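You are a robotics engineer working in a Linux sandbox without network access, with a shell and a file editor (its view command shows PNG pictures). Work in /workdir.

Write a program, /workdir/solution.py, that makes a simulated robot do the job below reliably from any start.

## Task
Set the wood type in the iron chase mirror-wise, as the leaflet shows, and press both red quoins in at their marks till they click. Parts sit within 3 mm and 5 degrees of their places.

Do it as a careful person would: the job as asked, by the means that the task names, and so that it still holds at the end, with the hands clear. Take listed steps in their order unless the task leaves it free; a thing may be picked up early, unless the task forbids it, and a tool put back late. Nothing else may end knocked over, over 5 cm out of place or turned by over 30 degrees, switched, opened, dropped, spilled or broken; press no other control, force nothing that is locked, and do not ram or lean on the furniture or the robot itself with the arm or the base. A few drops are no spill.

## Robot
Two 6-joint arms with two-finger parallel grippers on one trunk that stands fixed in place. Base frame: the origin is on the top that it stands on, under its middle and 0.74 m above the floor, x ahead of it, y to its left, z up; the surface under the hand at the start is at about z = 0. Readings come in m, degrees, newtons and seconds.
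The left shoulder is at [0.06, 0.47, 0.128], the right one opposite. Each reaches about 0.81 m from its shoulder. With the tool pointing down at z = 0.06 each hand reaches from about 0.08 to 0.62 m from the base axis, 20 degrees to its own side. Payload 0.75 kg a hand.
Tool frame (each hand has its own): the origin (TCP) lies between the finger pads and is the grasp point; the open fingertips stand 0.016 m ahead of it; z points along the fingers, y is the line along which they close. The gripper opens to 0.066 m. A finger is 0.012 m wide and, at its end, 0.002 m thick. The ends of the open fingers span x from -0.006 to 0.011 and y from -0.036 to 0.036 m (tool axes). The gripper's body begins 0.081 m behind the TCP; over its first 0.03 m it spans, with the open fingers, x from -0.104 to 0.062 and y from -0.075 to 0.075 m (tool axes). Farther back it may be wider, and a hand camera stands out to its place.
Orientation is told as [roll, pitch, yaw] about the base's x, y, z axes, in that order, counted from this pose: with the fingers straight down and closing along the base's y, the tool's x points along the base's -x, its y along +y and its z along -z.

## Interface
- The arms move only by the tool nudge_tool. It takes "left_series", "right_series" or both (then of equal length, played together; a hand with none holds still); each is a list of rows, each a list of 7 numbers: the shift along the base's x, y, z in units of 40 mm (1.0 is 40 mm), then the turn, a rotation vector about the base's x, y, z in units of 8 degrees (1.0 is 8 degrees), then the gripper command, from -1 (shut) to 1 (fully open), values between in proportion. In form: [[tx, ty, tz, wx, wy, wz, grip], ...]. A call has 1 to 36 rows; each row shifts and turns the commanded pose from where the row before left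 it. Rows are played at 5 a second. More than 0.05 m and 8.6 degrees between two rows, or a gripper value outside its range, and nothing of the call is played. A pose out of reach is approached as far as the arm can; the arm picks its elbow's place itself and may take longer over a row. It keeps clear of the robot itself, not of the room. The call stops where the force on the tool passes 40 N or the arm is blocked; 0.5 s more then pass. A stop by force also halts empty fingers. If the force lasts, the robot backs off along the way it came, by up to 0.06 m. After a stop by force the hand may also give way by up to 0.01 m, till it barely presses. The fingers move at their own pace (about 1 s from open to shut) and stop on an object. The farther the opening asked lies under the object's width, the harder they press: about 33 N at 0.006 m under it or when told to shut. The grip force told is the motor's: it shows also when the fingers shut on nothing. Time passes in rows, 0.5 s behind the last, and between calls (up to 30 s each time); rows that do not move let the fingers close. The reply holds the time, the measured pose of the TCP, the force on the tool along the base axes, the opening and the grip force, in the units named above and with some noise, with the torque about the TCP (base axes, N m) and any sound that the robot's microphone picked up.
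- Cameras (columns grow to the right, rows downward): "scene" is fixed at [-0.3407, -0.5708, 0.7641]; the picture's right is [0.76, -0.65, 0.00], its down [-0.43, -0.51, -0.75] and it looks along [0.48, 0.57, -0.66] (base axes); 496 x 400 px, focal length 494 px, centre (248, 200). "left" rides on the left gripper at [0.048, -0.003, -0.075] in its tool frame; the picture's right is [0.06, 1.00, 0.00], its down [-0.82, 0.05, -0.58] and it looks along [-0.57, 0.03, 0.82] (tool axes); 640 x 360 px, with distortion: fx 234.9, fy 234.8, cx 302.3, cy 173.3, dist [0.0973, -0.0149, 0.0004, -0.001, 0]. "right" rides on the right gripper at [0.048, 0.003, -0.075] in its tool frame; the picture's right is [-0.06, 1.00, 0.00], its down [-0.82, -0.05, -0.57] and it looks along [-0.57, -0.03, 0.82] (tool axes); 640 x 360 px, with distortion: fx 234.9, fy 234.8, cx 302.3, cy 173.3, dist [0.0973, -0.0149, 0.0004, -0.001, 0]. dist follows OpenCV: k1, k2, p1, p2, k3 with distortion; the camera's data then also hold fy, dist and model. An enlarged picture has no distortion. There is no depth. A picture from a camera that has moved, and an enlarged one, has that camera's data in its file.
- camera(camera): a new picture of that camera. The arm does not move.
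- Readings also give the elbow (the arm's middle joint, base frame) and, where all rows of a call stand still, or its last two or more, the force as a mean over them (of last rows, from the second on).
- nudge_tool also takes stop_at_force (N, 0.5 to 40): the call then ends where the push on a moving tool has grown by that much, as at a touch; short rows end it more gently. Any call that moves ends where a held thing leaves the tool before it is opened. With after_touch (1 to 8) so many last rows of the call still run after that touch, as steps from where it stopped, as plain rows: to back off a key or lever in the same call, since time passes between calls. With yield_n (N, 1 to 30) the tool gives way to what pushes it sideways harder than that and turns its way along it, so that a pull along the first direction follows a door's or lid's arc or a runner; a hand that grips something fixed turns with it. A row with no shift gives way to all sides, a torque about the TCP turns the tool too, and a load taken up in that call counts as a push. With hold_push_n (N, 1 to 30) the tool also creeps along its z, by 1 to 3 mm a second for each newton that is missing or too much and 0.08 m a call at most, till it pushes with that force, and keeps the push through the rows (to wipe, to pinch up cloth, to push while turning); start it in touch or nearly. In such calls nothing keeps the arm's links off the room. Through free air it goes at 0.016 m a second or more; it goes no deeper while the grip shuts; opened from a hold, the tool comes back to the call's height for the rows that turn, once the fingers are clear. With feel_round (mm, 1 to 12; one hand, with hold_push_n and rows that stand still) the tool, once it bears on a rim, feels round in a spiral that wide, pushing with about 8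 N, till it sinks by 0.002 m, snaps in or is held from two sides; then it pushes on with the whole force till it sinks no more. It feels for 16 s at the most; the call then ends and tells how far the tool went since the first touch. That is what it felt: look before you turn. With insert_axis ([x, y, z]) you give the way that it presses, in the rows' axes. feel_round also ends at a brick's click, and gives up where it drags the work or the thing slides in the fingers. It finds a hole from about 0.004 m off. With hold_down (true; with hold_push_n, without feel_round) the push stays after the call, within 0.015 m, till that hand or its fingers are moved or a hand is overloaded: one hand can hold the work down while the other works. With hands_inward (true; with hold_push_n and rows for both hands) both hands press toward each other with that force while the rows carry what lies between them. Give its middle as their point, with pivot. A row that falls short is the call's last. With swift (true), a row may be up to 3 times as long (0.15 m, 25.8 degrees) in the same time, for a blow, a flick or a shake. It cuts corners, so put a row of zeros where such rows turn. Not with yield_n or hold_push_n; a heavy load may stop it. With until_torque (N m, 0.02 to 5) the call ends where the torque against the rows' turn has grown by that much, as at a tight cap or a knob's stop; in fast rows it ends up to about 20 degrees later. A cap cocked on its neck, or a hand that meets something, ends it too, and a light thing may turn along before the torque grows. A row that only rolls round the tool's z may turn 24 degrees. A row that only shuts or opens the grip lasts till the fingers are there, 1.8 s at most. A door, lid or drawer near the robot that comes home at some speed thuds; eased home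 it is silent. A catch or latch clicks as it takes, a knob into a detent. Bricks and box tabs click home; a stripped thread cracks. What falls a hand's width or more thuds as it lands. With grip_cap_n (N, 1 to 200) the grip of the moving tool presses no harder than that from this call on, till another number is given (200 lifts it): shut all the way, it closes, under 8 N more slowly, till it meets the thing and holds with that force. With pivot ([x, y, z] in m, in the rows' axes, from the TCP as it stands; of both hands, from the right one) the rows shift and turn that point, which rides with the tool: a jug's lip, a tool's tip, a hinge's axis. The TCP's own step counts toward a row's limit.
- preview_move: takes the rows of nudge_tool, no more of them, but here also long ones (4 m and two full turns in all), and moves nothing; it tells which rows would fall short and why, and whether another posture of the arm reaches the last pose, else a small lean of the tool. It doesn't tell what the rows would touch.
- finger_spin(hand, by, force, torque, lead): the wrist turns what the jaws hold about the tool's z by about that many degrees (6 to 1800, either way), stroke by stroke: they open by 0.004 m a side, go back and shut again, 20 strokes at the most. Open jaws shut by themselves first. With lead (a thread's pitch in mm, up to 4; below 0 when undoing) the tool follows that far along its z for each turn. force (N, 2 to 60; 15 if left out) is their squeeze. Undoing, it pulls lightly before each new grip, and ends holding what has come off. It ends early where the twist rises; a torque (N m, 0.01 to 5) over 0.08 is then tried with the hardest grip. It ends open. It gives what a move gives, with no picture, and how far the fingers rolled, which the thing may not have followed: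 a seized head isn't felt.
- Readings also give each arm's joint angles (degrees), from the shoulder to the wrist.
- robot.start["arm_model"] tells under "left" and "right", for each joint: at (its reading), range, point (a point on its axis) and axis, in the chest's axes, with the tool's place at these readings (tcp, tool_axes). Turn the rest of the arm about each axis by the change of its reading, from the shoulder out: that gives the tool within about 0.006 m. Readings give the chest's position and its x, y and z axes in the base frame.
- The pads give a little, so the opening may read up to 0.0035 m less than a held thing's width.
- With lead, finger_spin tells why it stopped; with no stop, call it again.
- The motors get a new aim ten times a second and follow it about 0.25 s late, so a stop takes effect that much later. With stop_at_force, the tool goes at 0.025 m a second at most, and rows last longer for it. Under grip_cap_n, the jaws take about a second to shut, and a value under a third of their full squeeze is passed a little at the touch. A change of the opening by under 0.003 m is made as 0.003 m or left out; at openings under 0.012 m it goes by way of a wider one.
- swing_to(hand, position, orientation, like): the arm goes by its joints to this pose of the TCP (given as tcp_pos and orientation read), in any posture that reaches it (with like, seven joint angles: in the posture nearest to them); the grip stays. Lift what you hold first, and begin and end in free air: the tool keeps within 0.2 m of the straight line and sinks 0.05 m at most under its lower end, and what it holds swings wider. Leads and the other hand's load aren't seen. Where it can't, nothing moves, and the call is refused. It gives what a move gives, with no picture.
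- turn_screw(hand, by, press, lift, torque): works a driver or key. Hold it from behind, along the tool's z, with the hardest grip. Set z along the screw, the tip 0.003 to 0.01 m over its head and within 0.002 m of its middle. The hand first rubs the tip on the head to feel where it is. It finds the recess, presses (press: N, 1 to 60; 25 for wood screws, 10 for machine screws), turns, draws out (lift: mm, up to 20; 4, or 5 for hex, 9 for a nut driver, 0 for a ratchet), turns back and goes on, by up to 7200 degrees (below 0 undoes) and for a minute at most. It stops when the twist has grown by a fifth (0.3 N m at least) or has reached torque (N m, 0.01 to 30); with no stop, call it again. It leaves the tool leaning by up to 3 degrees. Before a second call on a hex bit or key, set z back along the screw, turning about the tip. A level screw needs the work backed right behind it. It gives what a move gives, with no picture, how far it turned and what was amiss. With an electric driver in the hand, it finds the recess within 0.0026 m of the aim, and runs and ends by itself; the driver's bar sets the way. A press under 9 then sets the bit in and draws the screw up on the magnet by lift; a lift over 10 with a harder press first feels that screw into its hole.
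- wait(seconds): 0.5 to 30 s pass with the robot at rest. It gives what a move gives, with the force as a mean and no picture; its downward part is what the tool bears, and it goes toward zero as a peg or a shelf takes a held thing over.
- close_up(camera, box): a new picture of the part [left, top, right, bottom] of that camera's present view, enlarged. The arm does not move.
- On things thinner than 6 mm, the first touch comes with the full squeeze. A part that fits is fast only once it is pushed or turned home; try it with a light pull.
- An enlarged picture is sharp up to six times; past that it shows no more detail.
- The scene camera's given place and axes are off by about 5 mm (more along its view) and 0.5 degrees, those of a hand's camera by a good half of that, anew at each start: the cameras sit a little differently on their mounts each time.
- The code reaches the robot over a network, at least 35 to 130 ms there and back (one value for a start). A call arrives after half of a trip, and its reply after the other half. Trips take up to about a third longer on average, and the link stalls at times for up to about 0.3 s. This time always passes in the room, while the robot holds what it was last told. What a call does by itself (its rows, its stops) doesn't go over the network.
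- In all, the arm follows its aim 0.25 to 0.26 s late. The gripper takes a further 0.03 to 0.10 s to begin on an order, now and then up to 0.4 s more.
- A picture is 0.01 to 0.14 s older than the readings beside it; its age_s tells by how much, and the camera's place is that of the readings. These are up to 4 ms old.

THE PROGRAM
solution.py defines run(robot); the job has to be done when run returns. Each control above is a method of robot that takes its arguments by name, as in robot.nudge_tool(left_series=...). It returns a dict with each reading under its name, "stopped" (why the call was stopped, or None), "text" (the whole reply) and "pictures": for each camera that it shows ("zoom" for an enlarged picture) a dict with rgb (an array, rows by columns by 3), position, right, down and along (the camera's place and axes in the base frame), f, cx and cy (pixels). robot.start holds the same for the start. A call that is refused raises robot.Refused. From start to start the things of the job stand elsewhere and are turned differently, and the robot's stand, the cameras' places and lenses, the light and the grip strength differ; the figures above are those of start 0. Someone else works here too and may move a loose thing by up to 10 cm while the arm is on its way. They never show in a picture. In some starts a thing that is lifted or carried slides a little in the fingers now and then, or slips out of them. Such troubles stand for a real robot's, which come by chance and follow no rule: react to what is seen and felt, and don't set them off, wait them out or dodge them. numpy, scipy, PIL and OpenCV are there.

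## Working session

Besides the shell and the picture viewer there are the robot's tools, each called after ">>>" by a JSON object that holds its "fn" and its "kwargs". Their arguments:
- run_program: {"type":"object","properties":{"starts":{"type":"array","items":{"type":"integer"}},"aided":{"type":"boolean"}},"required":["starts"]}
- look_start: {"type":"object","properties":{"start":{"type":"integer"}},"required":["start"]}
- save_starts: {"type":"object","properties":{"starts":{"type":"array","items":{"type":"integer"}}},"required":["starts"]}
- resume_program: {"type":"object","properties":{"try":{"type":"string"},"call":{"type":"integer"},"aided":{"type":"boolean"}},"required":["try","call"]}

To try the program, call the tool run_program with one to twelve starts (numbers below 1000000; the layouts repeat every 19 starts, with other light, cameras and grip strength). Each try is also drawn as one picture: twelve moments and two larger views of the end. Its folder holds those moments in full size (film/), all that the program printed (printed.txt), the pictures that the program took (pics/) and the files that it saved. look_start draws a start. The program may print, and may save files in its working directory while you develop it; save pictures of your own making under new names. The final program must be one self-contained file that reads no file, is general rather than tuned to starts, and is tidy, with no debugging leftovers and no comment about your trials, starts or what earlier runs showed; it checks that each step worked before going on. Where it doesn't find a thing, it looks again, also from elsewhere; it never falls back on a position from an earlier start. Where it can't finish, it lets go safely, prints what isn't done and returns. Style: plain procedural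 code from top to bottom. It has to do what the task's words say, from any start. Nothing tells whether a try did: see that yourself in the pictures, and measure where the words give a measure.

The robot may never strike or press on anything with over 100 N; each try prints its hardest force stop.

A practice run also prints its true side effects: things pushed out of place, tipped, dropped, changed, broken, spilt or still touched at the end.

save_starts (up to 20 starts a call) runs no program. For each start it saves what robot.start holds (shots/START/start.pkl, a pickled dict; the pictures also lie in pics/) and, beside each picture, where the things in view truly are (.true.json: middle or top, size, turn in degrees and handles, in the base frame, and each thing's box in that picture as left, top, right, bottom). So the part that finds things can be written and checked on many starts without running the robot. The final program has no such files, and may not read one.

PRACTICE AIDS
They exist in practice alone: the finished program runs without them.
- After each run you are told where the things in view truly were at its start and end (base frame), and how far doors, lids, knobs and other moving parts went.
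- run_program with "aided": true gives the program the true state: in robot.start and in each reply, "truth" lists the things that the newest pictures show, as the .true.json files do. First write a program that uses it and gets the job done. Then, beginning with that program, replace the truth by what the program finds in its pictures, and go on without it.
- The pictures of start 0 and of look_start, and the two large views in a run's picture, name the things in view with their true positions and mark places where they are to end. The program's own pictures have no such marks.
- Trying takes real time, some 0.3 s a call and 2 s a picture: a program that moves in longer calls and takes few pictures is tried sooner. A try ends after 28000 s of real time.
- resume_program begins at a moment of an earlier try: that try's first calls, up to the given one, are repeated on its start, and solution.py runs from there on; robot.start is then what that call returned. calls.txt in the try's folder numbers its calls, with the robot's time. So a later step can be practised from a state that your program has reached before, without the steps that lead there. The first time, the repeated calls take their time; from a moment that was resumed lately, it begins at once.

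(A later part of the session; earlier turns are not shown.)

```bash
cd /workdir; cat src/a_head.py src/b_arm.py
```

```text
"""Sets the wood type in the chase and locks it with the two quoins.

Lengths are in mm, angles in radians, poses are 4 x 4 matrices in the base frame.
The hand's frame lies between the fingertips: x toward its camera, y along the jaws, z up the fingers.
A part's frame lies in the middle of its foot: y along the side that is gripped, z up.
The chase's frame lies in the middle of its floor: x toward the far wall, y to the left.
"""
import re
from types import SimpleNamespace as Record

import cv2
import numpy as np
from scipy.spatial.transform import Rotation

DEG = np.pi / 180
X, Y, Z = np.eye(3)


class Trouble(Exception):
    """A step did not work."""


# ---------------------------------------------------------------- poses

def shift(x=0.0, y=0.0, z=0.0):
    T = np.eye(4)
    T[:3, 3] = x, y, z
    return T


def turn(vector):
    T = np.eye(4)
    T[:3, :3] = cv2.Rodrigues(np.asarray(vector, float))[0]
    return T


def twist(step):
    return shift(*step[:3]) @ turn(step[3:])


def untwist(T):
    return np.r_[T[:3, 3], Rotation.from_matrix(T[:3, :3]).as_rotvec()]


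def inv(T):
    return np.linalg.inv(T)


def apply(T, points):
    return np.asarray(points) @ T[:3, :3].T + T[:3, 3]


def heading(T):
    """The turn of a pose about the vertical."""
    return np.arctan2(-T[0, 1], T[1, 1])


def tilt_of(T):
    return np.arccos(np.clip(T[2, 2], -1, 1))


def nearest_axis(direction):
    return max((X, Y, Z, -X, -Y, -Z), key=lambda axis: axis @ direction)


def apart(A, B):
    """The distance and the angle between two poses."""
    step = untwist(inv(A) @ B)
    return np.linalg.norm(step[:3]), np.linalg.norm(step[3:])


def sigmas(x, y, z, roll, pitch, yaw):
    """How far a pose may be off, given in mm and degrees, as columns of twists."""
    return np.diag([x, y, z, roll * DEG, pitch * DEG, yaw * DEG])


def carried(T, spread):
    """The twists of one frame as those of another, in which it has the pose T."""
    spin = T[:3, :3] @ spread[3:]
    return np.r_[T[:3, :3] @ spread[:3] + np.cross(T[:3, 3], spin.T).T, spin]


# ---------------------------------------------------------------- the arms

LINKS = ((0, 0, 0), (0, 0, 0), (59.55, 0, 300), (0, 0, 300), (0, 0, 0), (0, 0, 0))
AXES = (Z, Y, Y, Z, Y, Z)
PALM = 199.8                                            # from the wrist to the TCP
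TIPS = shift(3.67, 0, 16.35) @ turn(np.pi * X)          # the hand's frame in the tool's
LOWEST = np.array([-172, -100, 28, -172, 8, -172]) * DEG
HIGHEST = np.array([172, 67, 174, 172, 123, 172]) * DEG
STIFFNESS = np.array([150, 265, 227, 78, 140, 10.4]) * 1000       # N mm a radian
OPEN = 66.0

# What keeps a joint off its aim, as first guesses that every move improves: an error in the
# tracked aim (6), friction (6), sag of shoulder and elbow, shoulder friction that grows with load.
LAG = np.r_[np.zeros(6), 0.16, 0.5, 0.38, 0.12, 0.18, 0.17, 0.183, 0.115, 0.088]
LAG_DOUBT = np.r_[8, 8, 8, 1.5, 1.5, 1.5, 0.05, 0.2, 0.1, 0.04, 0.05, 0.05, 0.02, 0.03, 0.02] ** 2
AIM_LOST = np.r_[LAG_DOUBT[:6], np.zeros(9)]
LAG_DRIFT = np.r_[0.15, 0.15, 0.2, 0.02, 0.02, 0.02, np.zeros(9)] ** 2
AIM_NOISE = np.r_[0.55, 0.55, 0.55, 0.14, 0.14, 0.14] ** 2


def joint_frames(arm, q):
    frames = [shift(*arm.shoulder)]
    for link, axis, angle in zip(LINKS, AXES, q):
        frames.append(frames[-1] @ shift(*link) @ turn(axis * angle))
    return frames[1:]


def tool_at(arm, q):
    return joint_frames(arm, q)[-1] @ shift(z=PALM)


def jacobian(arm, q):
    frames = joint_frames(arm, q)
    axes = np.array([T[:3, :3] @ axis for T, axis in zip(frames, AXES)])
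    levers = apply(frames[-1], PALM * Z) - np.array([T[:3, 3] for T in frames])
    return np.r_[np.cross(axes, levers).T, axes.T]


def joints_for(arm, tool):
    """The joint angles that put the tool there, or as near as the arm reaches."""
    wrist = apply(tool, -PALM * Z) - arm.shoulder
    upper, fore = np.linalg.norm(LINKS[2]), np.linalg.norm(LINKS[3])
    kink = np.arctan2(LINKS[2][0], LINKS[2][2])
    bend = np.arccos(np.clip((wrist @ wrist - upper ** 2 - fore ** 2) / (2 * upper * fore), -1, 1))
    waist = np.arctan2(wrist[1], wrist[0])
    lean = (np.arctan2(np.hypot(*wrist[:2]), wrist[2]) - kink
            - np.arctan2(fore * np.sin(bend), upper + fore * np.cos(bend)))
    R = (turn(Z * waist) @ turn(Y * (lean + bend + kink))).T @ tool
    return np.array([waist, lean, bend + kink, np.arctan2(R[1, 2], R[0, 2]),
                     np.arccos(np.clip(R[2, 2], -1, 1)), np.arctan2(R[2, 1], -R[2, 0])])


def hand_at(arm, q):
    """Where the hand truly is when the joints read q."""
    return tool_at(arm, q + arm.offset) @ TIPS


def joints_to(arm, hand):
    """What the joints read when the hand truly is there."""
    return joints_for(arm, hand @ inv(TIPS)) - arm.offset


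def in_range(arm, q, margin=0):
    """Whether the joints keep this far from their ends, and the elbow within the room that it has to its side."""
    waist, lean = (q + arm.offset)[:2]
    elbow = arm.shoulder[1] + np.sin(waist) * (LINKS[2][0] * np.cos(lean) + LINKS[2][2] * np.sin(lean))
    return bool(np.all((q > LOWEST + margin) & (q < HIGHEST - margin)) and arm.side * elbow < arm.elbow_room)


def within_reach(arm, hand):
    return in_range(arm, joints_to(arm, hand))


def read_tool(arm, reply):
    T = shift(*np.array(reply[arm.name + '_tcp_pos']) * 1000)
    T[:3, :3] = Rotation.from_euler('xyz', reply[arm.name + '_orientation'], degrees=True).as_matrix()
    return T @ turn(np.pi * Y)


def take_readings(arm, reply):
    arm.q = joints_for(arm, read_tool(arm, reply))
    arm.hand = hand_at(arm, arm.q)
    arm.width = reply[arm.name + '_width'] * 1000


def new_arm(robot, name, side, sounds):
    arm = Record(robot=robot, name=name, side=side, shoulder=np.array([60, 470 * side, 128.0]),
                 offset=np.zeros(6), lag=LAG.copy(), doubt=np.diag(LAG_DOUBT),
                 elbow_room=550, opening=OPEN, force=np.zeros(3), sounds=sounds, load=None)
    take_readings(arm, robot.start)
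    arm.aim = read_tool(arm, robot.start)
    arm.told_mount = inv(arm.aim @ TIPS) @ told_camera(robot.start['pictures'][name])
    arm.mount = arm.told_mount
    return arm


def lag_terms(arm, q, way):
    """Degrees by which each joint rests off its aim, for each unit of the entries of LAG."""
    frames = joint_frames(arm, q)
    outward = frames[0][:3, 0]
    elbow, wrist = ((frames[k][:3, 3] - arm.shoulder) @ outward / 1000 for k in (2, 3))
    tilt = 0.67 * frames[5][:3, 2] @ outward
    load = 7.36 * elbow + 11.8 * wrist + tilt
    terms = np.zeros((6, len(LAG)))
    terms[:, :6] = np.linalg.inv(jacobian(arm, q)) @ sigmas(1, 1, 1, 1, 1, 1) / DEG
    terms[:, 6:12] = -np.diag(way)
    terms[1, 12], terms[2, 13], terms[1, 14] = load, 11.8 * (wrist - elbow) + tilt, -way[1] * abs(load)
    return terms


def learn_lag(arm, way):
    """After a move through free air: a Kalman step on the joints that were sliding."""
    sliding = np.abs(way) > 0.9
    terms = lag_terms(arm, arm.q, way)[sliding]
    miss = (arm.q - joints_for(arm, arm.aim))[sliding] / DEG - terms @ arm.lag
    arm.doubt += np.diag(LAG_DRIFT)
    scatter = (terms @ arm.doubt @ terms.T + terms[:, :6] * AIM_NOISE @ terms[:, :6].T
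               + 0.05 ** 2 * np.eye(len(miss)))
    if miss @ np.linalg.solve(scatter, miss) > 45:
        arm.doubt += np.diag(AIM_LOST) / 4
        return
    gain = arm.doubt @ terms.T @ np.linalg.inv(scatter)
    arm.lag += gain @ miss
    arm.doubt -= gain @ terms @ arm.doubt


def rows_for(arm, aims, longest=1):
    rows = []
    for before, aim in zip([arm.aim] + aims, aims):
        step = np.r_[(aim[:3, 3] - before[:3, 3]) / 40, untwist(aim @ inv(before))[3:] / (8 * DEG)]
        count = max(1, int(np.ceil(max(np.linalg.norm(step[:3]), np.linalg.norm(step[3:])) / longest)))
        rows += [[float(v) for v in (*step / count, 2 * arm.opening / OPEN - 1)]] * count
    return rows


def play(arm, aims):
    """Sends the tool's aim through these poses."""
    rows = rows_for(arm, aims)
    for first in range(0, len(rows), 36):
        try:
            reply = arm.robot.nudge_tool(**{arm.name + '_series': rows[first:first + 36]})
        except arm.robot.Refused as refusal:
            raise Trouble('a move of the %s arm was refused: %s' % (arm.name, refusal))
        arm.aim = aims[-1]
        take_readings(arm, reply)
        arm.sounds += re.findall('snap|pop', str(reply.get('heard')))
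        if reply['stopped'] or 'out of reach' in reply['text']:
            arm.aim, arm.force = read_tool(arm, reply), np.zeros(3)
            arm.doubt += np.diag(AIM_LOST)
            raise Trouble('the %s arm was stopped: %s' % (arm.name, reply['stopped'] or 'out of reach'))


def path(arm, start, goal, speed, effort=0):
    """Joint readings, one a row, on a way that runs evenly in radius, bearing and height."""
    first, last = joints_to(arm, start), joints_to(arm, goal)
    ends = np.array([T[:3, 3] - arm.shoulder for T in (start, goal)])
    polar = np.c_[np.hypot(ends[:, 0], ends[:, 1]), np.arctan2(ends[:, 1], ends[:, 0]), ends[:, 2]]
    length = max(np.linalg.norm(ends[1] - ends[0]), 220 * apart(start, goal)[1], 220 * abs(last[5] - first[5]))
    steps = []
    for t in np.linspace(0, 1, int(max(length / (0.2 * speed), min(effort, 5))) + 2)[1:]:
        radius, bearing, height = polar[0] + t * (polar[1] - polar[0])
        hand = hand_at(arm, first + t * (last - first))
        hand[:3, 3] = arm.shoulder + (radius * np.cos(bearing), radius * np.sin(bearing), height)
        steps.append(joints_to(arm, hand))
    return steps


def give(arm, q, force):
    """How far the joints' aims must lie beyond q for the fingertips to press with this force."""
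    lever = (tool_at(arm, q) @ TIPS - tool_at(arm, q))[:3, 3]
    return jacobian(arm, q).T @ np.r_[force, np.cross(lever, force)] / STIFFNESS


def move(arm, goal, speed=150, force=None):
    """Moves the hand there, leading each joint by its friction and sag.

    With a force (N, base axes), the hand is expected to touch something and presses on it so hard.
    """
    if not within_reach(arm, goal):
        raise Trouble('a place is out of the reach of the %s arm' % arm.name)
    touching = force is not None
    force = np.array(force if touching else (0, 0, 0), float)
    steps = [arm.q] + path(arm, arm.hand, goal, speed, np.linalg.norm(force - arm.force))
    steps = np.array([q + give(arm, q, f) for q, f in zip(steps, np.linspace(arm.force, force, len(steps)))])
    ways = np.tanh(np.diff(steps, axis=0) * min(len(steps) - 1, 4) / (0.08 * DEG))
    way = ways[-1]
    rows = [(steps[0], ways[0])] + list(zip(steps[1:], ways)) + [(steps[-1], way)] * 2
    aims = [tool_at(arm, q - lag_terms(arm, q, w) @ arm.lag * DEG) for q, w in rows]
    eased = tool_at(arm, steps[-1] - lag_terms(arm, steps[-1], way * (1, 0, 0, 1, 1, 1)) @ arm.lag * DEG)
    arm.force = force
    play(arm, aims + [aims[-1] if touching else eased])
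    if not touching:
        arm.aim = aims[-1]
        learn_lag(arm, way)
        arm.aim = shift(*eased[:3, 3] + arm.lag[:3]) @ turn(arm.lag[3:6] * DEG) @ shift(*-eased[:3, 3]) @ eased
        arm.lag[:6] = 0


def settle(arm, goal, within=1.2, speed=60):
    """Moves there through free air, and again while the readings lie too far off."""
    for _ in range(4):
        move(arm, goal, speed)
        distance, angle = apart(arm.hand, goal)
        if distance < within and angle < 0.45 * within * DEG:
            return
    if distance > 4:
        raise Trouble('something is in the way of the %s hand' % arm.name)


def ease_off(arm, weight):
    """Takes the aim back to the hand, which friction holds where it is, and leaves it this weight (N)."""
    arm.force = -weight * Z
    q = arm.q + give(arm, arm.q, arm.force)
    play(arm, [tool_at(arm, q - lag_terms(arm, q, np.zeros(6)) @ arm.lag * DEG)] * 3)


def set_jaws(arm, opening):
    arm.opening = min(opening, OPEN)
    play(arm, [arm.aim])
```

```bash
cd /workdir; cat src/c_see.py; cat dev/r27.py; cat dev/r29.py; cat dev/t13.py dev/t4.py
```

```text
# ---------------------------------------------------------------- pictures

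# One finger of the shut hand: a pointed prism, and the bow behind it.
FINGER = ([(4.97, 0, 0), (4.97, 1.94, 0), (-4.97, 0, 0), (-4.97, 1.94, 0),
           (16.8, 6, 60), (16.8, 28.9, 60), (-31.9, 7.6, 75), (-31.9, 35.7, 75)],
          [(16, 5.5, 54), (16, 24, 54), (26, 7, 61), (26, 24, 61), (27, 8, 74), (27, 24, 74),
           (18, 8, 84), (18, 30, 84), (-30, 8, 80), (-30, 30, 80)])
FINGER_EDGES = np.array([[(4.97, 1.84, 0), (13.1, 20.46, 41.35)], [(-4.97, -0.1, 0), (-28.77, 6.6, 66.35)],
                         [(4.97, -0.1, 0), (-4.97, -0.1, 0)]])


def tones(rgb):
    """Lightness, warmth and greenness, on a scale that depends little on the light."""
    return np.log(rgb + np.float32(50)) @ np.float32([(16.7, 35, -17.5), (16.7, 0, 35), (16.7, -35, -17.5)])


def told_camera(picture):
    T = shift(*np.array(picture['position']) * 1000)
    T[:3, :3] = Rotation.from_matrix(np.array([picture[k] for k in ('right', 'down', 'along')]).T).as_matrix()
    return T


def project(view, points):
    """Pixels of points that are given in the camera's frame."""
    depth = np.maximum(points[..., 2], 1.0)
    x, y = points[..., 0] / depth, points[..., 1] / depth
    k1, k2, p1, p2 = view.dist[:4]
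    r = np.minimum(x * x + y * y, 4.0)
    swell = 1 + k1 * r + k2 * r * r
    x, y = x * swell + 2 * p1 * x * y + p2 * (r + 2 * x * x), y * swell + p1 * (r + 2 * y * y) + 2 * p2 * x * y
    return np.stack([x, y], -1) * view.focal + view.centre


def finger_mask(view, arm):
    mask = np.zeros(view.rgb.shape[:2], np.uint8)
    margin = int(1.6 * view.focal[0] / 100) + 1
    for side in (1, -1):
        for hull in FINGER:
            corners = (np.array(hull) + Y * arm.width / 2) * (1, side, 1)
            lines = corners[:, None] + np.linspace(0, 1, 12)[:, None, None, None] * (corners - corners[:, None])
            pixels = project(view, apply(inv(arm.mount), lines.reshape(-1, 3)))
            cv2.fillConvexPoly(mask, cv2.convexHull(pixels.clip(-5000, 5000).astype(np.int32)), 1)
    return cv2.dilate(mask, cv2.getStructuringElement(cv2.MORPH_ELLIPSE, (2 * margin + 1,) * 2)) > 0


def new_view(arm, picture):
    """A picture with its camera; one that is enlarged more than twice is shrunk to that."""
    shrink = min(1.0, 480 / picture['f'])
    rgb = cv2.resize(picture['rgb'], None, fx=shrink, fy=shrink, interpolation=cv2.INTER_AREA)
    view = Record(rgb=rgb, dist=picture.get('dist', (0, 0, 0, 0)), arm=arm,
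                  focal=np.array([picture['f'], picture.get('fy', picture['f'])]) * shrink,
                  centre=np.array([picture['cx'], picture['cy']]) * shrink - 0.5)
    view.q = joints_for(arm, told_camera(picture) @ inv(arm.told_mount) @ inv(TIPS))
    view.hand = hand_at(arm, view.q)
    view.camera = view.hand @ arm.mount
    view.tones = tones(rgb)
    view.covered = finger_mask(view, arm)
    return view


def look(arm, around=None):
    """A picture from the hand's camera, enlarged round these points if any are given."""
    if around is None:
        view = arm.lens = new_view(arm, arm.robot.camera(camera=arm.name)['pictures'][arm.name])
    else:
        pixels = project(arm.lens, apply(inv(arm.hand @ arm.mount), around))
        size = np.array(arm.lens.rgb.shape[1::-1])
        half = size / 2 * np.clip((np.ptp(pixels, axis=0) / size).max(), 1 / 4, 1)
        middle = np.clip((pixels.min(0) + pixels.max(0)) / 2, half, size - half)
        box = [float(v) for v in (*middle - half, *middle + half)]
        view = new_view(arm, arm.robot.close_up(camera=arm.name, box=box)['pictures']['zoom'])
    arm.q, arm.hand = view.q, view.hand
    return view


# ---------------------------------------------------------------- edge models
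# A model has a bevel, solids (convex, as planes) that hide things, and marks: points on its edges,
# each with the edge's direction and the normals of the two faces that meet there.
# Where it gleams, the rim of its upper face shows more clearly than its outline.

TRUENESS = 0.2          # how far a model's edges may be from the true ones
BLEED = 0.032           # how much the light side of a soft edge spreads into the dark one


def rect(x0, x1, y0, y1):
    return [(x0, y0), (x1, y0), (x1, y1), (x0, y1)]


def new_model(solids, marks, bevel=0, gleams=False, **more):
    return Record(solids=solids, marks=marks, bevel=bevel, gleams=gleams, **more)


def moved(T, solid):
    normals = solid[:, :3] @ T[:3, :3].T
    return np.c_[normals, solid[:, 3] + normals @ T[:3, 3]]


def prism(outline, low, high, T=np.eye(4)):
    """A solid from an anticlockwise outline, with its upper, lower and upright edges."""
    outline = np.array(outline, float)
    side = np.roll(outline, -1, 0) - outline
    normals = np.c_[side[:, 1], -side[:, 0], 0 * side[:, 0]] / np.linalg.norm(side, axis=1)[:, None]
    foot, top = (np.c_[outline, np.full(len(outline), z)] for z in (low, high))
    up = np.tile(Z, (len(outline), 1))
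    solid = np.r_[np.c_[normals, (normals * foot).sum(1)], [(0, 0, 1, high), (0, 0, -1, -low)]]
    edges = np.array([np.stack([top, np.roll(top, -1, 0), normals, up], 1),
                      np.stack([foot, np.roll(foot, -1, 0), normals, -up], 1),
                      np.stack([foot, top, normals, np.roll(normals, 1, 0)], 1)]) @ T[:3, :3].T
    edges[:, :, :2] += T[:3, 3]
    return moved(T, solid), edges


def marks_on(edges, step):
    marks = []
    for start, end, one, other in edges:
        length = np.linalg.norm(end - start)
        count = max(1, round(length / step))
        marks += [(start + (k + 0.5) / count * (end - start), (end - start) / length, one, other)
                  for k in range(count)]
    return np.array(marks)


def hidden(points, eye, solids):
    result = np.zeros(len(points), bool)
    for solid in solids:
        here = points @ solid[:, :3].T - solid[:, 3] + 0.1
        there = solid[:, :3] @ eye - solid[:, 3] + 0.1
        crossing = here / np.where(here == there, 1, here - there)
        enters = np.where((here > 0) & (there <= 0), crossing, 0).max(1)
        leaves = np.where((here <= 0) & (there > 0), crossing, 1).min(1)
        result |= (enters < leaves) & ~((here > 0) & (there > 0)).any(1)
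    return result


def in_sight(view, points):
    """Which points (base frame) fall into the picture, clear of the fingers."""
    local = apply(inv(view.camera), points)
    pixels = project(view, local)
    inside = ((local[..., 2] > 20) & (np.hypot(local[..., 0], local[..., 1]) < 1.6 * local[..., 2])
              & (pixels > 3).all(-1) & (pixels < np.array(view.rgb.shape[1::-1]) - 4).all(-1))
    u, v = pixels[inside].astype(int).T
    inside[inside] = ~view.covered[v, u]
    return inside


def visible_marks(view, model, T, others=()):
    """The marks that the view shows, each moved to where the eye sees its bevelled edge."""
    eye = apply(inv(T), view.camera[:3, 3])
    marks = model.marks[in_sight(view, apply(T, model.marks[:, 0]))]
    toward = (eye - marks[:, 0]) / np.linalg.norm(eye - marks[:, 0], axis=1)[:, None]
    facing = (toward[:, None] * marks[:, 2:]).sum(2)
    shown = ((facing.max(1) > 0.05) & ~hidden(marks[:, 0], eye, model.solids)
             & ~hidden(apply(T, marks[:, 0]), view.camera[:3, 3], others))
    share = np.where(facing.min(1) > 0, 0.5, abs(facing[:, 0]) > abs(facing[:, 1]))
    upward = marks[:, 2:] @ T[2, :3] * model.gleams
    share = np.where(upward.max(1) > 0.7, upward.argmax(1), share)[:, None]
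    marks[:, 0] -= model.bevel * (share * marks[:, 2] + (1 - share) * marks[:, 3])
    return marks[shown]


def across(view, T, marks):
    """The marks' pixels and the directions across their edges in the picture."""
    local = inv(view.camera) @ T
    pixels = project(view, apply(local, marks[:, 0]))
    along = project(view, apply(local, marks[:, 0] + 0.1 * marks[:, 1])) - pixels
    return pixels, along[:, ::-1] * (1, -1) / (np.linalg.norm(along, axis=1)[:, None] + 1e-9)


def nearby_edges(view, pixels, normals, reach):
    """The four strongest edges across each pixel: how far off they lie, and how sure they are."""
    steps = np.arange(-reach - 1.5, reach + 1.6, 0.5)
    profile = 0
    for aside in (-2, -1, 0, 1, 2):
        at = ((pixels + aside * normals[:, ::-1] * (-1, 1))[:, None] + steps[:, None] * normals[:, None])
        profile += cv2.remap(view.tones, at.astype(np.float32), None, cv2.INTER_LINEAR,
                             borderMode=cv2.BORDER_REPLICATE) / 5
    rise = profile[:, 2:] - profile[:, :-2]
    slope = np.linalg.norm(rise, axis=2)
    before, here, after = slope[:, :-2], slope[:, 1:-1], slope[:, 2:]
    softness = 0.25 / np.maximum(2 * here - after - before, 1e-6)
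    bleed = BLEED * rise[:, 1:-1, 0] * np.clip(softness * here - 0.3, 0, 1.2)
    place = steps[2:-2] + softness * (after - before) + bleed
    power = np.where((here > before) & (here >= after), here, 0)
    best = np.argsort(-power, 1)[:, :4]
    return np.take_along_axis(place, best, 1), np.clip((np.take_along_axis(power, best, 1) - 0.9) / 2, 0, 1)


def fit(view, model, guess, spread, reaches=(8, 4, 2), others=(), start=None):
    """Lays the model's edges on the picture's, from a guess that may be off by the spread.

    Gives the pose, the share of the visible marks that found an edge, and the number of those.
    """
    z = np.zeros(spread.shape[1]) if start is None else start
    for reach in reaches:
        T = guess @ twist(spread @ z)
        marks = visible_marks(view, model, T, others)
        if len(marks) < 6:
            return Record(pose=T, share=0.0, hits=0.0, count=0.0, strain=0.0, marks=marks)
        pixels, normals = across(view, T, marks)
        places, power = nearby_edges(view, pixels, normals, reach)

        def drift(pose):
            return ((project(view, apply(inv(view.camera) @ pose, marks[:, 0])) - pixels) * normals).sum(1)

        J = np.stack([drift(T @ twist(0.01 * column)) * 100 for column in spread.T], 1)
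        scale = view.focal[0] / np.linalg.norm(apply(T, marks[:, 0]) - view.camera[:3, 3], axis=1).mean()
        for sigma in np.geomspace(0.6 * reach, max(1.1 if model.gleams else 0.5, 0.15 * reach, TRUENESS * scale), 6):
            gaps = places - drift(guess @ twist(spread @ z))[:, None]
            likely = power * np.exp(-0.5 * (gaps / sigma) ** 2)
            weights = likely / (likely.sum(1, keepdims=True) + 0.2) / (4 * sigma ** 2)
            z = z + np.linalg.solve(J.T @ (J * weights.sum(1)[:, None]) + np.eye(len(z)),
                                    J.T @ (weights * gaps).sum(1) - z)
    hit = likely.max(1)
    clear = np.where(model.gleams & ((marks[:, 2:] @ T[2, :3]).max(1) < 0.7), 0.2, 1)
    return Record(pose=guess @ twist(spread @ z), share=hit @ clear / clear.sum(), hits=hit @ clear,
                  count=clear.sum(), strain=z @ z, marks=marks, hit=hit)


def merit(found):
    return found.hits - 0.4 * found.count - found.strain


def edge_maps(image, blur):
    """For eight directions: how near each pixel is to an edge that runs across that direction."""
    image = cv2.GaussianBlur(tones(image), (0, 0), 0.8)
    slopes = np.array([cv2.Sobel(image, -1, 1, 0), cv2.Sobel(image, -1, 0, 1)]) / 8
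    gx, gy = np.take_along_axis(slopes, (slopes ** 2).sum(0).argmax(2)[None, ..., None], 3)[..., 0]
    power, angle = np.clip((np.hypot(gx, gy) - 0.6) / 1.8, 0, 1), np.arctan2(gy, gx)
    disc = cv2.getStructuringElement(cv2.MORPH_ELLIPSE, (2 * int(blur / 2) + 1,) * 2)
    return np.array([cv2.GaussianBlur(cv2.dilate(power * np.cos(angle - k * np.pi / 8) ** 16, disc), (0, 0), 0.6 * blur)
                     for k in range(8)])


def direction_index(normals):
    return np.round(np.arctan2(normals[..., 1], normals[..., 0]) / np.pi * 8).astype(int) % 8


def search(view, model, guess, spread, blur=6, others=()):
    """Like fit, for a rough guess: tries thousands of poses and fits the most promising ones."""
    marks = visible_marks(view, model, guess, others)
    marks = marks[::max(1, len(marks) // 150)]
    if len(marks) < 6:
        return fit(view, model, guess, spread, others=others)
    maps = np.where(view.covered, 0.15, edge_maps(view.rgb, blur))
    maps = np.pad(maps, ((0, 0), (1, 1), (1, 1)), constant_values=0.15)
    draws = np.random.default_rng(0).normal(size=(4000, spread.shape[1])) * 1.1
    steps = draws @ spread.T
    points = np.einsum('kij,nj->kni', Rotation.from_rotvec(steps[:, 3:]).as_matrix(), marks[:, 0]) + steps[:, None, :3]
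    pixels = project(view, apply(inv(view.camera) @ guess, points)) + 1.5
    u, v = pixels.clip(0, np.array(maps.shape[:0:-1]) - 1).astype(int).transpose(2, 0, 1)
    scores = maps[direction_index(across(view, guess, marks)[1]), v, u].mean(1)
    fits = [fit(view, model, guess, spread, (2 * blur, 8, 4, 2), others, draws[k]) for k in np.argsort(-scores)[:6]]
    return max(fits, key=merit)


def from_above(view, box, height, step):
    """The picture laid flat on the level plane at this height, and where it shows that plane."""
    x, y = np.meshgrid(np.arange(box[0], box[1], step), np.arange(box[2], box[3], step))
    points = np.stack([x, y, np.full(x.shape, height)], -1)
    pixels = project(view, apply(inv(view.camera), points)).astype(np.float32)
    return cv2.remap(view.rgb, pixels, None, cv2.INTER_LINEAR).astype(np.float32), in_sight(view, points)


import sys;sys.path.insert(0,'/workdir/dev')
import pickle,numpy as np,sol as S
from sol import *
kinds={k.name:k for k in KINDS};rows=[];miss=0
for run,c,ch,v in pickle.load(open('/workdir/dev/reg.pkl','rb')):
    v.tones=tones(v.rgb);kind=kinds[c['kind']];chase=ch['pose'];place=standing(kind,inv(chase)@c['pose'])
    im=np.log(v.rgb+8.0);warm=im[...,0]-im[...,2]
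    def tone(x,y,img):
        global miss
        p=apply(chase,[(place[0,3]+x+dx,y+dy,16) for dx in(-2,0,2) for dy in (-1,0,1)]);ok=in_sight(v,p);miss+=not ok.all()
        u,vv=project(v,apply(inv(v.camera),p[ok])).round().astype(int).T
        return np.median(img[vv,u],0)-np.median(img)
    for side in (1,-1):
        a,b,ta,tb=(tone(0,side*y,img) for img in (warm,v.tones[...,1]) for y in (89.5,65))
        rows.append((a/b,ta/tb,a,b,ta,tb,run,c['n'],kind.name[:5],side))
print(miss)
for k in (0,1):
    for r in sorted(rows,key=lambda r:-r[k])[:5]: print('%.2f %.2f | %.2f %.2f | %.1f %.1f'%r[:6],*r[6:])
print(min(r[3] for r in rows),min(r[5] for r in rows))
import sys;sys.path.insert(0,'/workdir/dev')
import pickle,numpy as np
from sol import *
kinds={k.name:k for k in KINDS};res=pickle.load(open('/workdir/dev/reg2.pkl','rb'))
for c in res:
    for v in c.views: v.tones=tones(v.rgb)
def trial(h1,t1,h2,t2,gx,gz,gp):
    out={'thin reglet':[],'thick reglet':[]}
    for c in res:
        kind=kinds[c.kind];i,s,g1,g2=c.views;P=nearest_like(kind,c.guess,s.pose)
        if apart(P,i.pose)[0]>9 and apart(nearest_like(kind,i.pose,P),P)[0]>9: continue
        P=fit_part(i,kind,P,looseness(kind,P,3,h1,t1,3),i.others,4).pose
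        P=fit_part(s,kind,P,looseness(kind,P,1,h2,t2,0.5),s.others,2.5).pose
        G=inv(P)@c.H;sq=nearest_axis(G[:3,1]);G[:3,:3]=turn(np.cross(G[:3,1],sq))[:3,:3]@G[:3,:3];G[1,3]=0
        for v in (g1,g2):
            f=fit_part(v,kind,v.hand@inv(G),carried(G,sigmas(gx,0.4,gz,0.6,gp,0.6)),reach=2.5);G=inv(f.pose)@v.hand
        D=c.D@shift(-10,0,3) @ turn(Y*3.4*DEG) if False else c.D
        e=untwist(D@c.G2@inv(G));true=np.array([-0.5,0])
        if '6010' in c.run and kind is THIN: true=np.array([-16,5.5])
        out[c.kind].append((*(e[[0,2]]-true),f.share,c.run))
    print((h1,t1,h2,t2,gx,gz,gp))
    for k,o in out.items():
        a=np.array([r[:3] for r in o]);w=np.argsort(-abs(a[:,0]))[:4]
        print('   ',k[:5],len(a),'x %.1f±%.1f z %.1f±%.1f sh %.2f'%(a[:,0].mean(),a[:,0].std(),a[:,1].mean(),a[:,1].std(),a[:,2].mean()),[(o[j][3][-4:],*a[j,:2].round(1).tolist()) for j in w])
for p in eval(sys.argv[1]): trial(*p)


import sys; sys.path.insert(0,'/workdir/dev')
import hooks, dbg, json
CFG=json.load(open('/workdir/dev/drop.json'))
def after_resume(job):
    for _ in range(CFG['steps']):
        try:
            recover(job)
            if not next_step(job): break
        except Trouble: pass
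dbg.attach(globals(), resume=lambda robot: CFG['job'])


import sys; sys.path.insert(0,'/workdir/dev')
import hooks, dbg
dbg.attach(globals())
```

```bash
cd /workdir; cat src/d_chase.py | head -60; sed -n 1,140p src/e_parts.py
```

```text
# ---------------------------------------------------------------- the chase

FLOOR = 12.0                    # its floor above the table
DEPTH, BREADTH, WALL = 61.2, 86.45, 10.0        # half its inside, and the height of its walls
LUG_END, LUG_HEIGHT, MARK = -52.5, 6.7, 45.1


def chase_model():
    solids = [prism(outline, -1, WALL)[0] for outline in (
        rect(DEPTH, 77.5, -102.65, 102.65), rect(-77.5, -DEPTH - 1.6, -102.65, 102.65),
        rect(-77.5, 77.5, BREADTH, 102.65), rect(-77.5, 77.5, -102.65, -BREADTH))]
    inner = prism(rect(-DEPTH, DEPTH, -BREADTH, BREADTH), 0, WALL)[1]
    inner[:, :, 2] *= -1
    inner[0, 3, :2, 0] -= 1.6
    outer = prism(rect(-77.5, 77.5, -102.65, 102.65), 0, WALL)[1]
    for edges in (inner, outer):
        edges[1, :, 3] = edges[1, :, 2]
    plate, rim = prism(rect(-82.5, 82.5, -120, 120), -FLOOR, 0)
    solids.append(plate)
    edges = [*inner[:2], *outer[:2], *rim[:2]]
    for y in (-71.3, -18.8, 18.8, 71.3):
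        lug, corners = prism(rect(-DEPTH, LUG_END, y - 3.8, y + 3.8), 0, LUG_HEIGHT)
        solids.append(lug)
        edges.append(corners[1, :3])
    for y in (-45.35, 45.35):
        edges.append(prism([(-74.1, y + 5.33), (-74.1, y - 5.33), (-64.5, y)], WALL - 1, WALL + 0.1)[1][0])
    return new_model(solids, marks_on(np.concatenate(edges), 3))


CHASE = chase_model()
SURROUNDS = [prism(outline, 0, WALL)[0] for outline in (
    rect(DEPTH, 900, -900, 900), rect(-900, -DEPTH, -900, 900),
    rect(-900, 900, BREADTH, 900), rect(-900, 900, -900, -BREADTH))]
REST = (5, 280, 150)
# Bearing, radius, roll and lean of the views that cover the table; in none does an arm stand far out to its side.
STATIONS = ((6, 290, 45, -20), (6, 170, 45, 0), (24, 170, -45, 0), (24, 170, 0, -20), (54, 170, 0, -20),
            (96, 230, 90, -20), (78, 290, -90, 0), (84, 320, -90, 0), (72, 350, 0, 0), (54, 380, -90, 0),
            (48, 470, -90, 0), (42, 470, -90, 0), (42, 470, 45, 0), (42, 470, 90, 0), (24, 380, 0, 0),
            (6, 380, 45, 0), (12, 320, 0, 0), (-6, 410, -90, -20))


def upright(x, y, z, yaw):
    return shift(x, y, z) @ turn(Z * yaw)


def station(arm, bearing, radius, height, roll=0):
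    """A hand pose in the arm's own terms: degrees toward the middle, distance, height, degrees of roll."""
    angle = -arm.side * bearing * DEG
    return upright(arm.shoulder[0] + radius * np.cos(angle), arm.shoulder[1] + radius * np.sin(angle),
                   height, angle + np.pi + arm.side * roll * DEG)


def calibrate_camera(arm):
    """Finds how the camera sits on the hand, from the outline of the fingers."""
    for bearing in (5, 25, 45):
        move(arm, station(arm, bearing, 280, 150))
        view = look(arm)
        view.covered[:] = False
        edges = [((start + Y * arm.width / 2) * (1, side, 1), (end + Y * arm.width / 2) * (1, side, 1), Z, X)
                 for side in (1, -1) for start, end in FINGER_EDGES]
# ---------------------------------------------------------------- the parts

# Each letter's block width, then the loops of its raised face as seen from above, in tenths of a mm.
LETTERS = {
    '&': (35.7, '94 181 48 199 18 201 -12 199 -42 192 -60 184 -80 169 -98 139 -101 119 -100 99 -94 80 -78 55 '
                '-33 19 -62 -31 -87 -4 -118 19 -164 -29 -143 -46 -125 -63 -102 -100 -159 -197 -47 -198 -33 -177 '
                '-13 -189 15 -199 40 -202 70 -201 99 -194 134 -173 158 -136 165 -87 162 -57 150 -24 136 -3 117 14 '
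                '91 31 122 89 128 118 121 152 110 169',
          '53 -34 62 -61 64 -96 61 -121 55 -134 38 -143 23 -144 5 -134 -2 -123',
          '10 145 22 138 23 127 16 103 0 75 -12 91 -16 106 -16 121 -12 136 0 145'),
    'E': (22.4, '98 200 98 -200 -98 -200 -98 -123 2 -123 2 -31 -88 -31 -88 46 2 46 2 122 -93 122 -93 200'),
    'I': (13.8, '55 200 55 -200 -55 -200 -55 200'),
    'K': (33.5, '153 200 153 -200 37 -200 37 -13 -28 -200 -153 -200 -74 18 -140 200 -20 200 37 43 37 200'),
    'N': (32.4, '-148 201 -30 201 -30 10 23 201 148 201 148 -201 30 -201 30 -3 -28 -201 -148 -201'),
    'O': (30.9, '0 201 -42 199 -71 191 -99 178 -114 166 -127 150 -138 122 -141 87 -141 -87 -138 -122 -127 -150 '
                '-114 -166 -99 -178 -71 -191 -42 -199 0 -201 42 -199 71 -191 99 -178 114 -166 127 -150 138 -122 '
                '141 -87 141 87 138 122 127 150 114 166 99 178 71 191 42 199',
          '0 128 14 125 22 117 26 105 26 -105 22 -117 14 -125 0 -128 -14 -125 -22 -117 -26 -105 -26 105 -22 117 '
          '-14 125'),
    'P': (27.9, '125 201 125 -201 23 -201 23 -42 -35 -42 -60 -37 -83 -28 -102 -12 -116 14 -124 48 -126 83 -121 123 '
                '-113 147 -101 169 -82 185 -59 195 -20 201',
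          '23 127 23 31 -3 33 -16 40 -20 49 -23 74 -21 104 -15 118 -8 124'),
    'R': (29.5, '134 201 134 -201 23 -201 23 -18 -1 -20 -11 -23 -18 -37 -18 -201 -125 -201 -125 -38 -121 -23 '
                '-110 -5 -91 9 -110 24 -120 35 -128 53 -133 93 -130 123 -125 148 -117 166 -108 178 -91 190 -63 199 '
                '-38 201',
          '23 126 23 53 -9 54 -17 59 -24 73 -25 98 -21 118 -12 126'),
    'S': (26.3, '20 201 -15 200 -40 197 -76 181 -88 171 -101 150 -110 126 -114 84 -17 84 -17 113 -8 125 1 128 11 127 '
                '20 123 25 114 23 99 13 83 -68 16 -93 -9 -109 -34 -116 -58 -118 -83 -114 -118 -102 -156 -75 -185 '
                '-52 -195 -33 -200 17 -200 52 -194 75 -184 100 -160 112 -133 116 -113 117 -50 23 -50 22 -106 18 -120 '
                '10 -126 -5 -128 -14 -125 -23 -108 -22 -88 -13 -59 8 -37 85 26 108 58 116 87 116 117 104 155 95 167 '
                '77 184 45 197'),
    'T': (24.8, '-110 201 110 201 110 124 50 124 50 -201 -50 -201 -50 124 -110 124')}
BEVEL, TYPE_LENGTH, SHOULDER, TYPE_HEIGHT = 0.6, 42.0, 20.0, 23.0


def new_kind(name, colour, size, solids, marks, half_turns, bevel=BEVEL):
    """A kind of part; it looks the same after a half turn about each of the given axes."""
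    half = np.array(size) / 2
    middle = shift(z=half[2])
    outline = rect(-half[0], half[0], -half[1], half[1])
    return new_model(solids, marks, bevel, colour == 'grey', name=name, colour=colour, size=np.array(size),
                     long=size[0] > 60, middle=middle, box=prism(outline, 0, size[2])[0],
                     corners=np.array([(x, y, z) for x, y in outline for z in (0, size[2])]),
                     turns=[np.eye(4)] + [middle @ turn(axis * np.pi) @ inv(middle) for axis in half_turns])


def plain_kind(name, colour, width, length, height):
    solid, edges = prism(rect(-width / 2, width / 2, -length / 2, length / 2), 0, height)
    return new_kind(name, colour, (width, length, height), [solid], marks_on(np.concatenate(edges), 1), (Z, X, Y),
                    0.28 if colour == 'grey' else BEVEL)


def letter_kind(letter):
    width, *loops = LETTERS[letter]
    loops = [np.array(loop.split(), float).reshape(-1, 2) / 10 for loop in loops]
    face = np.concatenate([prism(loop, 0, TYPE_HEIGHT + BEVEL)[1][0] for loop in loops])
    face[:, 2] = Z
    hull = cv2.approxPolyDP(cv2.convexHull(loops[0].astype(np.float32)), 0.3, True)[:, 0]
    body = plain_kind(letter, 'wood', width, TYPE_LENGTH, SHOULDER)
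    return new_kind('letter ' + letter, 'wood', (width, TYPE_LENGTH, TYPE_HEIGHT),
                    body.solids + [prism(hull, SHOULDER, TYPE_HEIGHT)[0]], np.r_[body.marks, marks_on(face, 1)],
                    [Z] * (letter in 'IO'))


def quoin_kind():
    profile = [(-6.4, 0), (6.4, 0), (8, 6), (8, 21), (7, 22), (-7, 22), (-8, 21), (-8, 6)]
    solid, edges = prism(profile, -22, 22, turn(X * np.pi / 2))
    return new_kind('quoin', 'red', (16, 44, 22), [solid], marks_on(np.concatenate(edges), 1), [Z], 0)


TYPE = {letter: letter_kind(letter) for letter in LETTERS}
WIDE, NARROW = (plain_kind(name + ' spacer', 'grey', width, TYPE_LENGTH, 16)
                for name, width in (('wide', 25.5), ('narrow', 16.3)))
THIN, THICK = (plain_kind(name + ' reglet', 'wood', 171.8, width, 16)
               for name, width in (('thin', 8.4), ('thick', 12.6)))
QUOIN = quoin_kind()
KINDS = [*TYPE.values(), WIDE, NARROW, THIN, THICK, QUOIN]

# The rows of the forme from left to right, as the leaflet shows them from above.
FIRST_ROW = [TYPE['&'], WIDE, *(TYPE[letter] for letter in 'STOP')]
SECOND_ROW = [NARROW, *(TYPE[letter] for letter in 'STNIRP')]


def middle_of(kind, pose):
    return (pose @ kind.middle)[:3, 3]


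def grounded(kind, pose, level=0):
    """The pose moved up or down till the part touches this level."""
    return shift(z=level - apply(pose, kind.corners)[:, 2].min()) @ pose


def ways_to_lie(kind, tumbled):
    """The part standing on the origin: upright, and on those other faces that come into question."""
    turns = [0 * Y] + [Y * np.pi / 2] * (tumbled or kind is QUOIN)
    if tumbled:
        turns += [X * np.pi / 2] + [Y * np.pi] * (len(kind.turns) < 4)
        turns += [-Y * np.pi / 2, -X * np.pi / 2] * (len(kind.turns) < 2)
    return [grounded(kind, turn(vector) @ inv(kind.middle)) for vector in turns]


def looseness(kind, pose, level, height, tilt, yaw):
    """How far a part's pose may be off, told in the base's axes about the part's middle."""
    return carried(inv(pose) @ shift(*middle_of(kind, pose)), sigmas(level, level, height, tilt, tilt, yaw))


def fit_part(view, kind, guess, spread, others=(), reach=3.0):
    """Fits a part, seeking its edges up to reach (mm) from where they are guessed."""
    scale = view.focal[0] / np.linalg.norm(middle_of(kind, guess) - view.camera[:3, 3])
    found = fit(view, kind, guess, spread, np.geomspace(max(4, reach * scale), max(2, 0.6 * scale), 4).round(), others)
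    found.kind = kind
    return found


# ---------------------------------------------------------------- what else stands on the table

def column(radius, low, high, T):
    angles = np.arange(8) * np.pi / 4
    return prism(np.c_[np.cos(angles), np.sin(angles)] * radius * 1.05, low, high, T)[0]


def leaflet_model():
    sheet = turn(Y * 30 * DEG) @ turn(-Y * np.pi / 2) @ turn(-Z * np.pi / 2)
    edges = np.concatenate([prism(outline, -1, 0, sheet)[1][0] for outline in (
        rect(-210, 210, 0, 297), [(-196, 26), (-83, 13), (-74, 87), (-185, 99)],
        [(-61, 38), (54, 26), (61, 100), (-53, 112)], rect(73, 196, 22, 106))])
    tent = prism([(0, 0), (297, 0), (148, 257)], -222, 222, turn(X * np.pi / 2))[0]
    return new_model([], marks_on(edges, 4), tent=tent)


LEAFLET = leaflet_model()
TRUNK = [column(43, 0, 50, np.eye(4)), column(24, 0, 500, shift(z=24) @ turn(-Y * 14 * DEG))] + [
    column(radius, 0, height, shift(60, y)) for y in (470, -470) for radius, height in ((96, 22), (62, 170))]


def grown(solids, margin):
    return [solid + (0, 0, 0, margin) for solid in solids]


def find_leaflet(job):
```

```bash
cd /workdir; cat dev/dbg.py dev/hooks.py dev/t12.py dev/drop.json dev/lg.sh; ls runs | tail -15; ls runs/049_start6010/jobs | tr '\n' ' '
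```

```text
"""Development logging: wraps run() and gives note/trace/tell."""
import hooks,numpy as np,cv2,types,pickle,time,os,traceback,builtins
def save(G,job,path):
    class P(pickle.Pickler):
        def persistent_id(s,o):
            if isinstance(o,(hooks.Recorder,hooks.Replay)): return 'robot'
            if isinstance(o,Exception): return 'view'
            if isinstance(o,types.SimpleNamespace):
                if hasattr(o,'turns'): return o.name
                if hasattr(o,'tones') or hasattr(o,'hit'): return 'view'
    job.n=job.arms[0].robot.n
    with open(path,'wb') as f: P(f).dump((job,[(a.lens.focal,a.lens.centre,a.lens.dist) for a in job.arms]))
def restore(G,path,robot):
    kinds={k.name:k for k in G['KINDS']}
    class U(pickle.Unpickler):
        def persistent_load(s,i): return robot if i=='robot' else None if i=='view' else kinds[i]
    job,lenses=U(open(path,'rb')).load();job.views=[]
    for a,(f,c,d) in zip(job.arms,lenses): a.lens=types.SimpleNamespace(focal=f,centre=c,dist=d,rgb=np.zeros((360,640,3),np.uint8))
    return job
def attach(G,replay=None,resume=None):
    S=types.SimpleNamespace(**G);DEG=G['DEG'];st=types.SimpleNamespace(robot=None,t0=time.time(),f=None,job=None,im=None,key=None)
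    def log(*a):
        print('[%d]'%st.robot.n,*a,file=st.f or None,flush=True)
    def six(T): return ' '.join('%.1f'%v for v in G['untwist'](T)/(1,1,1,DEG,DEG,DEG))
    def note(what,part,found,view,extra=None):
        s='%s %s share %.2f n %d strain %.1f'%(what,found.kind.name if hasattr(found,'kind') else '',found.share,len(found.marks),found.strain)
        if hasattr(found,'lead'): s+=' lead %.0f'%found.lead
        if what=='grip': s+=' | moved '+six(G['inv'](view.hand)@found.pose@view.arm.load.grip)+' | grip '+six(G['inv'](found.pose)@view.hand)+' w %.1f'%view.arm.width
        elif what=='chase': s+=' | '+six(G['inv'](st.job.chase)@found.pose)
        elif extra is not None: s+=' | '+six(extra)
        else: s+=' | '+six(found.pose)
        log('   ',s)
        if st.f:
            os.makedirs('fit',exist_ok=True)
            key=(st.robot.n,id(view));st.im=hooks.draw(S,view,found,im=st.im if st.key==key else None,k=1280/view.rgb.shape[1]*0.625,mask=False);st.key=key
            cv2.imwrite('fit/%04d_%s.jpg'%(st.robot.n,what),st.im[:,:,::-1])
            job=st.job
            others=G['in_the_way'](job,part) if what in('identify','second','place') else G['solids_of'](job.parts) if what=='chase' else []
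            pickle.dump(dict(what=what,n=st.robot.n,kind=found.kind.name if hasattr(found,'kind') else '',pose=found.pose,share=found.share,camera=view.camera,hand=view.hand,mount=view.arm.mount,width=view.arm.width,others=others,arm=view.arm.name),st.cases);st.cases.flush()
    def trace(what,T,arm=None):
        r=st.robot.last;log('   ',what,six(T),*([r.get(arm.name+'_wrist_force'),[l for l in r['text'].split('\n') if 'click' in l or 'sound' in l or 'hear' in l]] if arm else []))
    def tell(part,step):
        log(part.kind.name,six(part.pose),step.arm.name,'cost %.1f'%step.cost,'grip',six(step.grip),'' if step.rest is None else 'via '+six(step.rest.pose),'t %.0f'%(time.time()-st.t0))
    def pr(*a):
        builtins.print('[%d]'%st.robot.n,*a)
        if st.f: log('!!',*a)
    G.update(job_chase=lambda arm: st.job.chase,note=note,trace=trace,tell=tell,print=pr)
    def tinit(s,*a): Exception.__init__(s,*a);pr('Trouble:',*a)
    G['Trouble'].__init__=tinit
    gb=G['get_bearings']
    def get_bearings(job,aside):
        st.job=job;gb(job,aside)
        if st.f: pickle.dump(dict(chase=job.chase,leaflet=job.leaflet,arms={a.name:(a.mount,a.offset) for a in job.arms},parts=[(p.kind.name,p.pose) for p in job.parts],n=st.robot.n),open('bearings.pkl','wb'))
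        log('chase',six(job.chase),[np.round(a.offset/DEG,1) for a in job.arms],len(job.sightings))
        log([(p.kind.name.replace('letter ',''),*np.round(p.pose[:2,3]).astype(int).tolist()) for p in job.parts])
    G['get_bearings']=get_bearings
    ns=G['next_step']
    def next_step(job):
        st.job=job
        if st.f:
            os.makedirs('jobs',exist_ok=True);save(G,job,'jobs/%04d.pkl'%st.robot.n)
        return ns(job)
    G['next_step']=next_step
    run0=G['run']
    def run(robot):
        if replay: st.robot=robot
        else: st.robot=hooks.Recorder(robot);st.f=open('dbg.txt','w');st.cases=open('cases.pkl','wb')
        try:
            if resume:
                job=st.job=restore(G,resume(robot),st.robot);st.robot.n=job.n
                (G.get('after_resume') or G['set_forme'])(job)
            else: run0(st.robot)
            for stage in st.job.stages:
                log('END',' | '.join('%s %s'%(s.kind.name.replace('letter ',''),'-' if s.part is None else ' '.join('%.1f'%v for v in (G['untwist'](G['inv'](s.home)@G['place_of'](st.job,s.part))/(1,1,1,DEG,DEG,DEG))[[1,0,2,5]])) for s in stage.slots))
        except hooks.End as e: pr('cut off',e)
        except Exception:
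            traceback.print_exc();log(traceback.format_exc())
    G['run']=run
    return st
import pickle, numpy as np, cv2, time
np.set_printoptions(precision=2,suppress=True,linewidth=200)
def pack(r):
    d=dict(r)
    d['pictures']={c:{a:(cv2.imencode('.png',b)[1] if a=='rgb' else b) for a,b in p.items()} for c,p in r.get('pictures',{}).items()}
    return d
def unpack(r):
    d=dict(r)
    d['pictures']={c:{a:(cv2.imdecode(b,1) if a=='rgb' else b) for a,b in p.items()} for c,p in r.get('pictures',{}).items()}
    return d
LIMIT=[1400,9000]
class Recorder:
    def __init__(s,robot):
        s.robot=robot;s.start=robot.start;s.Refused=robot.Refused;s.f=open('log.pkl','wb');s.n=0;s.last=robot.start;s.t0=time.time()
        pickle.dump(('start',{},pack(robot.start)),s.f)
    def __getattr__(s,name):
        if name.startswith('__'): raise AttributeError(name)
        def call(**k):
            if s.n>LIMIT[0] or time.time()-s.t0>LIMIT[1]: raise End('limit')
            r=getattr(s.robot,name)(**k);s.n+=1;s.last=r;pickle.dump((name,k,pack(r)),s.f);s.f.flush();return r
        return call
def read(run): return read_path(f'/workdir/runs/{run}/log.pkl')
def read_path(p):
    out=[]
    with open(p,'rb') as f:
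        while True:
            try: out.append(pickle.load(f))
            except Exception: return out
class End(BaseException): pass
class Replay:
    class Refused(Exception): pass
    def __init__(s,run,strict=False):
        s.L=read(run);s.n=0;s.start=s.last=unpack(s.L[0][2]);s.strict=strict
    def __getattr__(s,name):
        if name.startswith('__'): raise AttributeError(name)
        def call(**k):
            s.n+=1
            if s.n>=len(s.L): raise End('log over')
            if s.L[s.n][0]!=name: raise End(f'diverged at {s.n}: {name} / {s.L[s.n][0]}')
            s.last=unpack(s.L[s.n][2]);return s.last
        return call
def montage(ims,path='/workdir/view/a.png',n=3,size=(640,360),labels=None):
    ims=[cv2.resize(i,size,interpolation=cv2.INTER_AREA) if size else i.copy() for i in ims]
    for k,i in enumerate(ims): cv2.putText(i,str(labels[k] if labels else k),(4,16),0,0.5,(0,255,0),1,cv2.LINE_AA)
    while len(ims)%n: ims.append(ims[0]*0)
    cv2.imwrite(path,np.vstack([np.hstack(ims[i:i+n]) for i in range(0,len(ims),n)])[:,:,::-1])
def draw(S,view,found,im=None,k=1,mask=True):
    if im is None:
        im=((view.rgb/255.)**0.7*255).astype(np.uint8)
        if mask:
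            cs,_=cv2.findContours(view.covered.astype(np.uint8),cv2.RETR_LIST,cv2.CHAIN_APPROX_NONE);cv2.drawContours(im,cs,-1,(0,120,255),1)
        im=cv2.resize(im,None,fx=k,fy=k,interpolation=cv2.INTER_CUBIC)
    if found is None or not len(found.marks): return im
    uv=S.project(view,S.apply(S.inv(view.camera)@found.pose,found.marks[:,0]))
    for i,p in enumerate(uv):
        c=(0,255,255) if not hasattr(found,'hit') else (0,255,0) if found.hit[i]>0.4 else (255,0,0)
        cv2.circle(im,tuple(np.round(((p+.5)*k-.5)*8).astype(int).tolist()),7,c,-1,cv2.LINE_AA,3)
    return im


import sys; sys.path.insert(0,'/workdir/dev')
import hooks, dbg
_insert=insert;_S=Record(rng=None)
def insert(job,arm,slot):
    slots=[s for st in job.stages for s in st.slots];k=[s is slot for s in slots].index(True)
    if _S.rng is None:
        _S.rng=np.random.default_rng(int(abs(job.chase[0,3])*1000));_S.todo=set(_S.rng.choice(len(slots),4,replace=False).tolist())
    if k in _S.todo:
        _S.todo.remove(k);part=arm.load.part
        for _ in range(50):
            x,y,yaw,h=_S.rng.uniform((-85,-100,-45,32),(70,100,45,45))
            hand=job.chase@shift(x,y,h)@turn(Z*yaw*DEG)@shift(*-slot.home[:3,3])@slot.home@arm.load.grip
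            if awkwardness(arm,hand)<2: break
        travel(job,arm,hand);set_jaws(arm,66);part.pose,arm.load=arm.hand@inv(arm.load.grip),None
        move(arm,shift(z=25)@arm.hand,60);lose(job,part)
        raise Trouble('DROP %s at %.0f %.0f %.0f'%(slot.kind.name,x,y,yaw))
    _insert(job,arm,slot)
dbg.attach(globals())
{"job":"/workdir/runs/044_start4107/jobs/0174.pkl","steps":6}
#!/bin/bash
# lg.sh run from to
awk -v a=$2 -v b=$3 '{n=substr($1,2,length($1)-2)+0; if(n>=a&&n<=b) print}' /workdir/runs/$1/dbg.txt | sed 's/     / /; s/letter //; s/share //; s/strain/st/' | cut -c1-${4:-135}
047_start5022
047_start5023
048_start5005
049_start6001
049_start6002
049_start6003
049_start6004
049_start6005
049_start6006
049_start6007
049_start6008
049_start6009
049_start6010
049_start6011
049_start6012
0112.pkl 0135.pkl 0160.pkl 0183.pkl 0209.pkl 0239.pkl 0265.pkl 0293.pkl 0302.pkl 0305.pkl 0330.pkl 0356.pkl 0379.pkl 0406.pkl 0431.pkl 0455.pkl 0480.pkl 0522.pkl 0524.pkl 0549.pkl 0559.pkl 0562.pkl 0581.pkl 0609.pkl 0631.pkl 0656.pkl 
```

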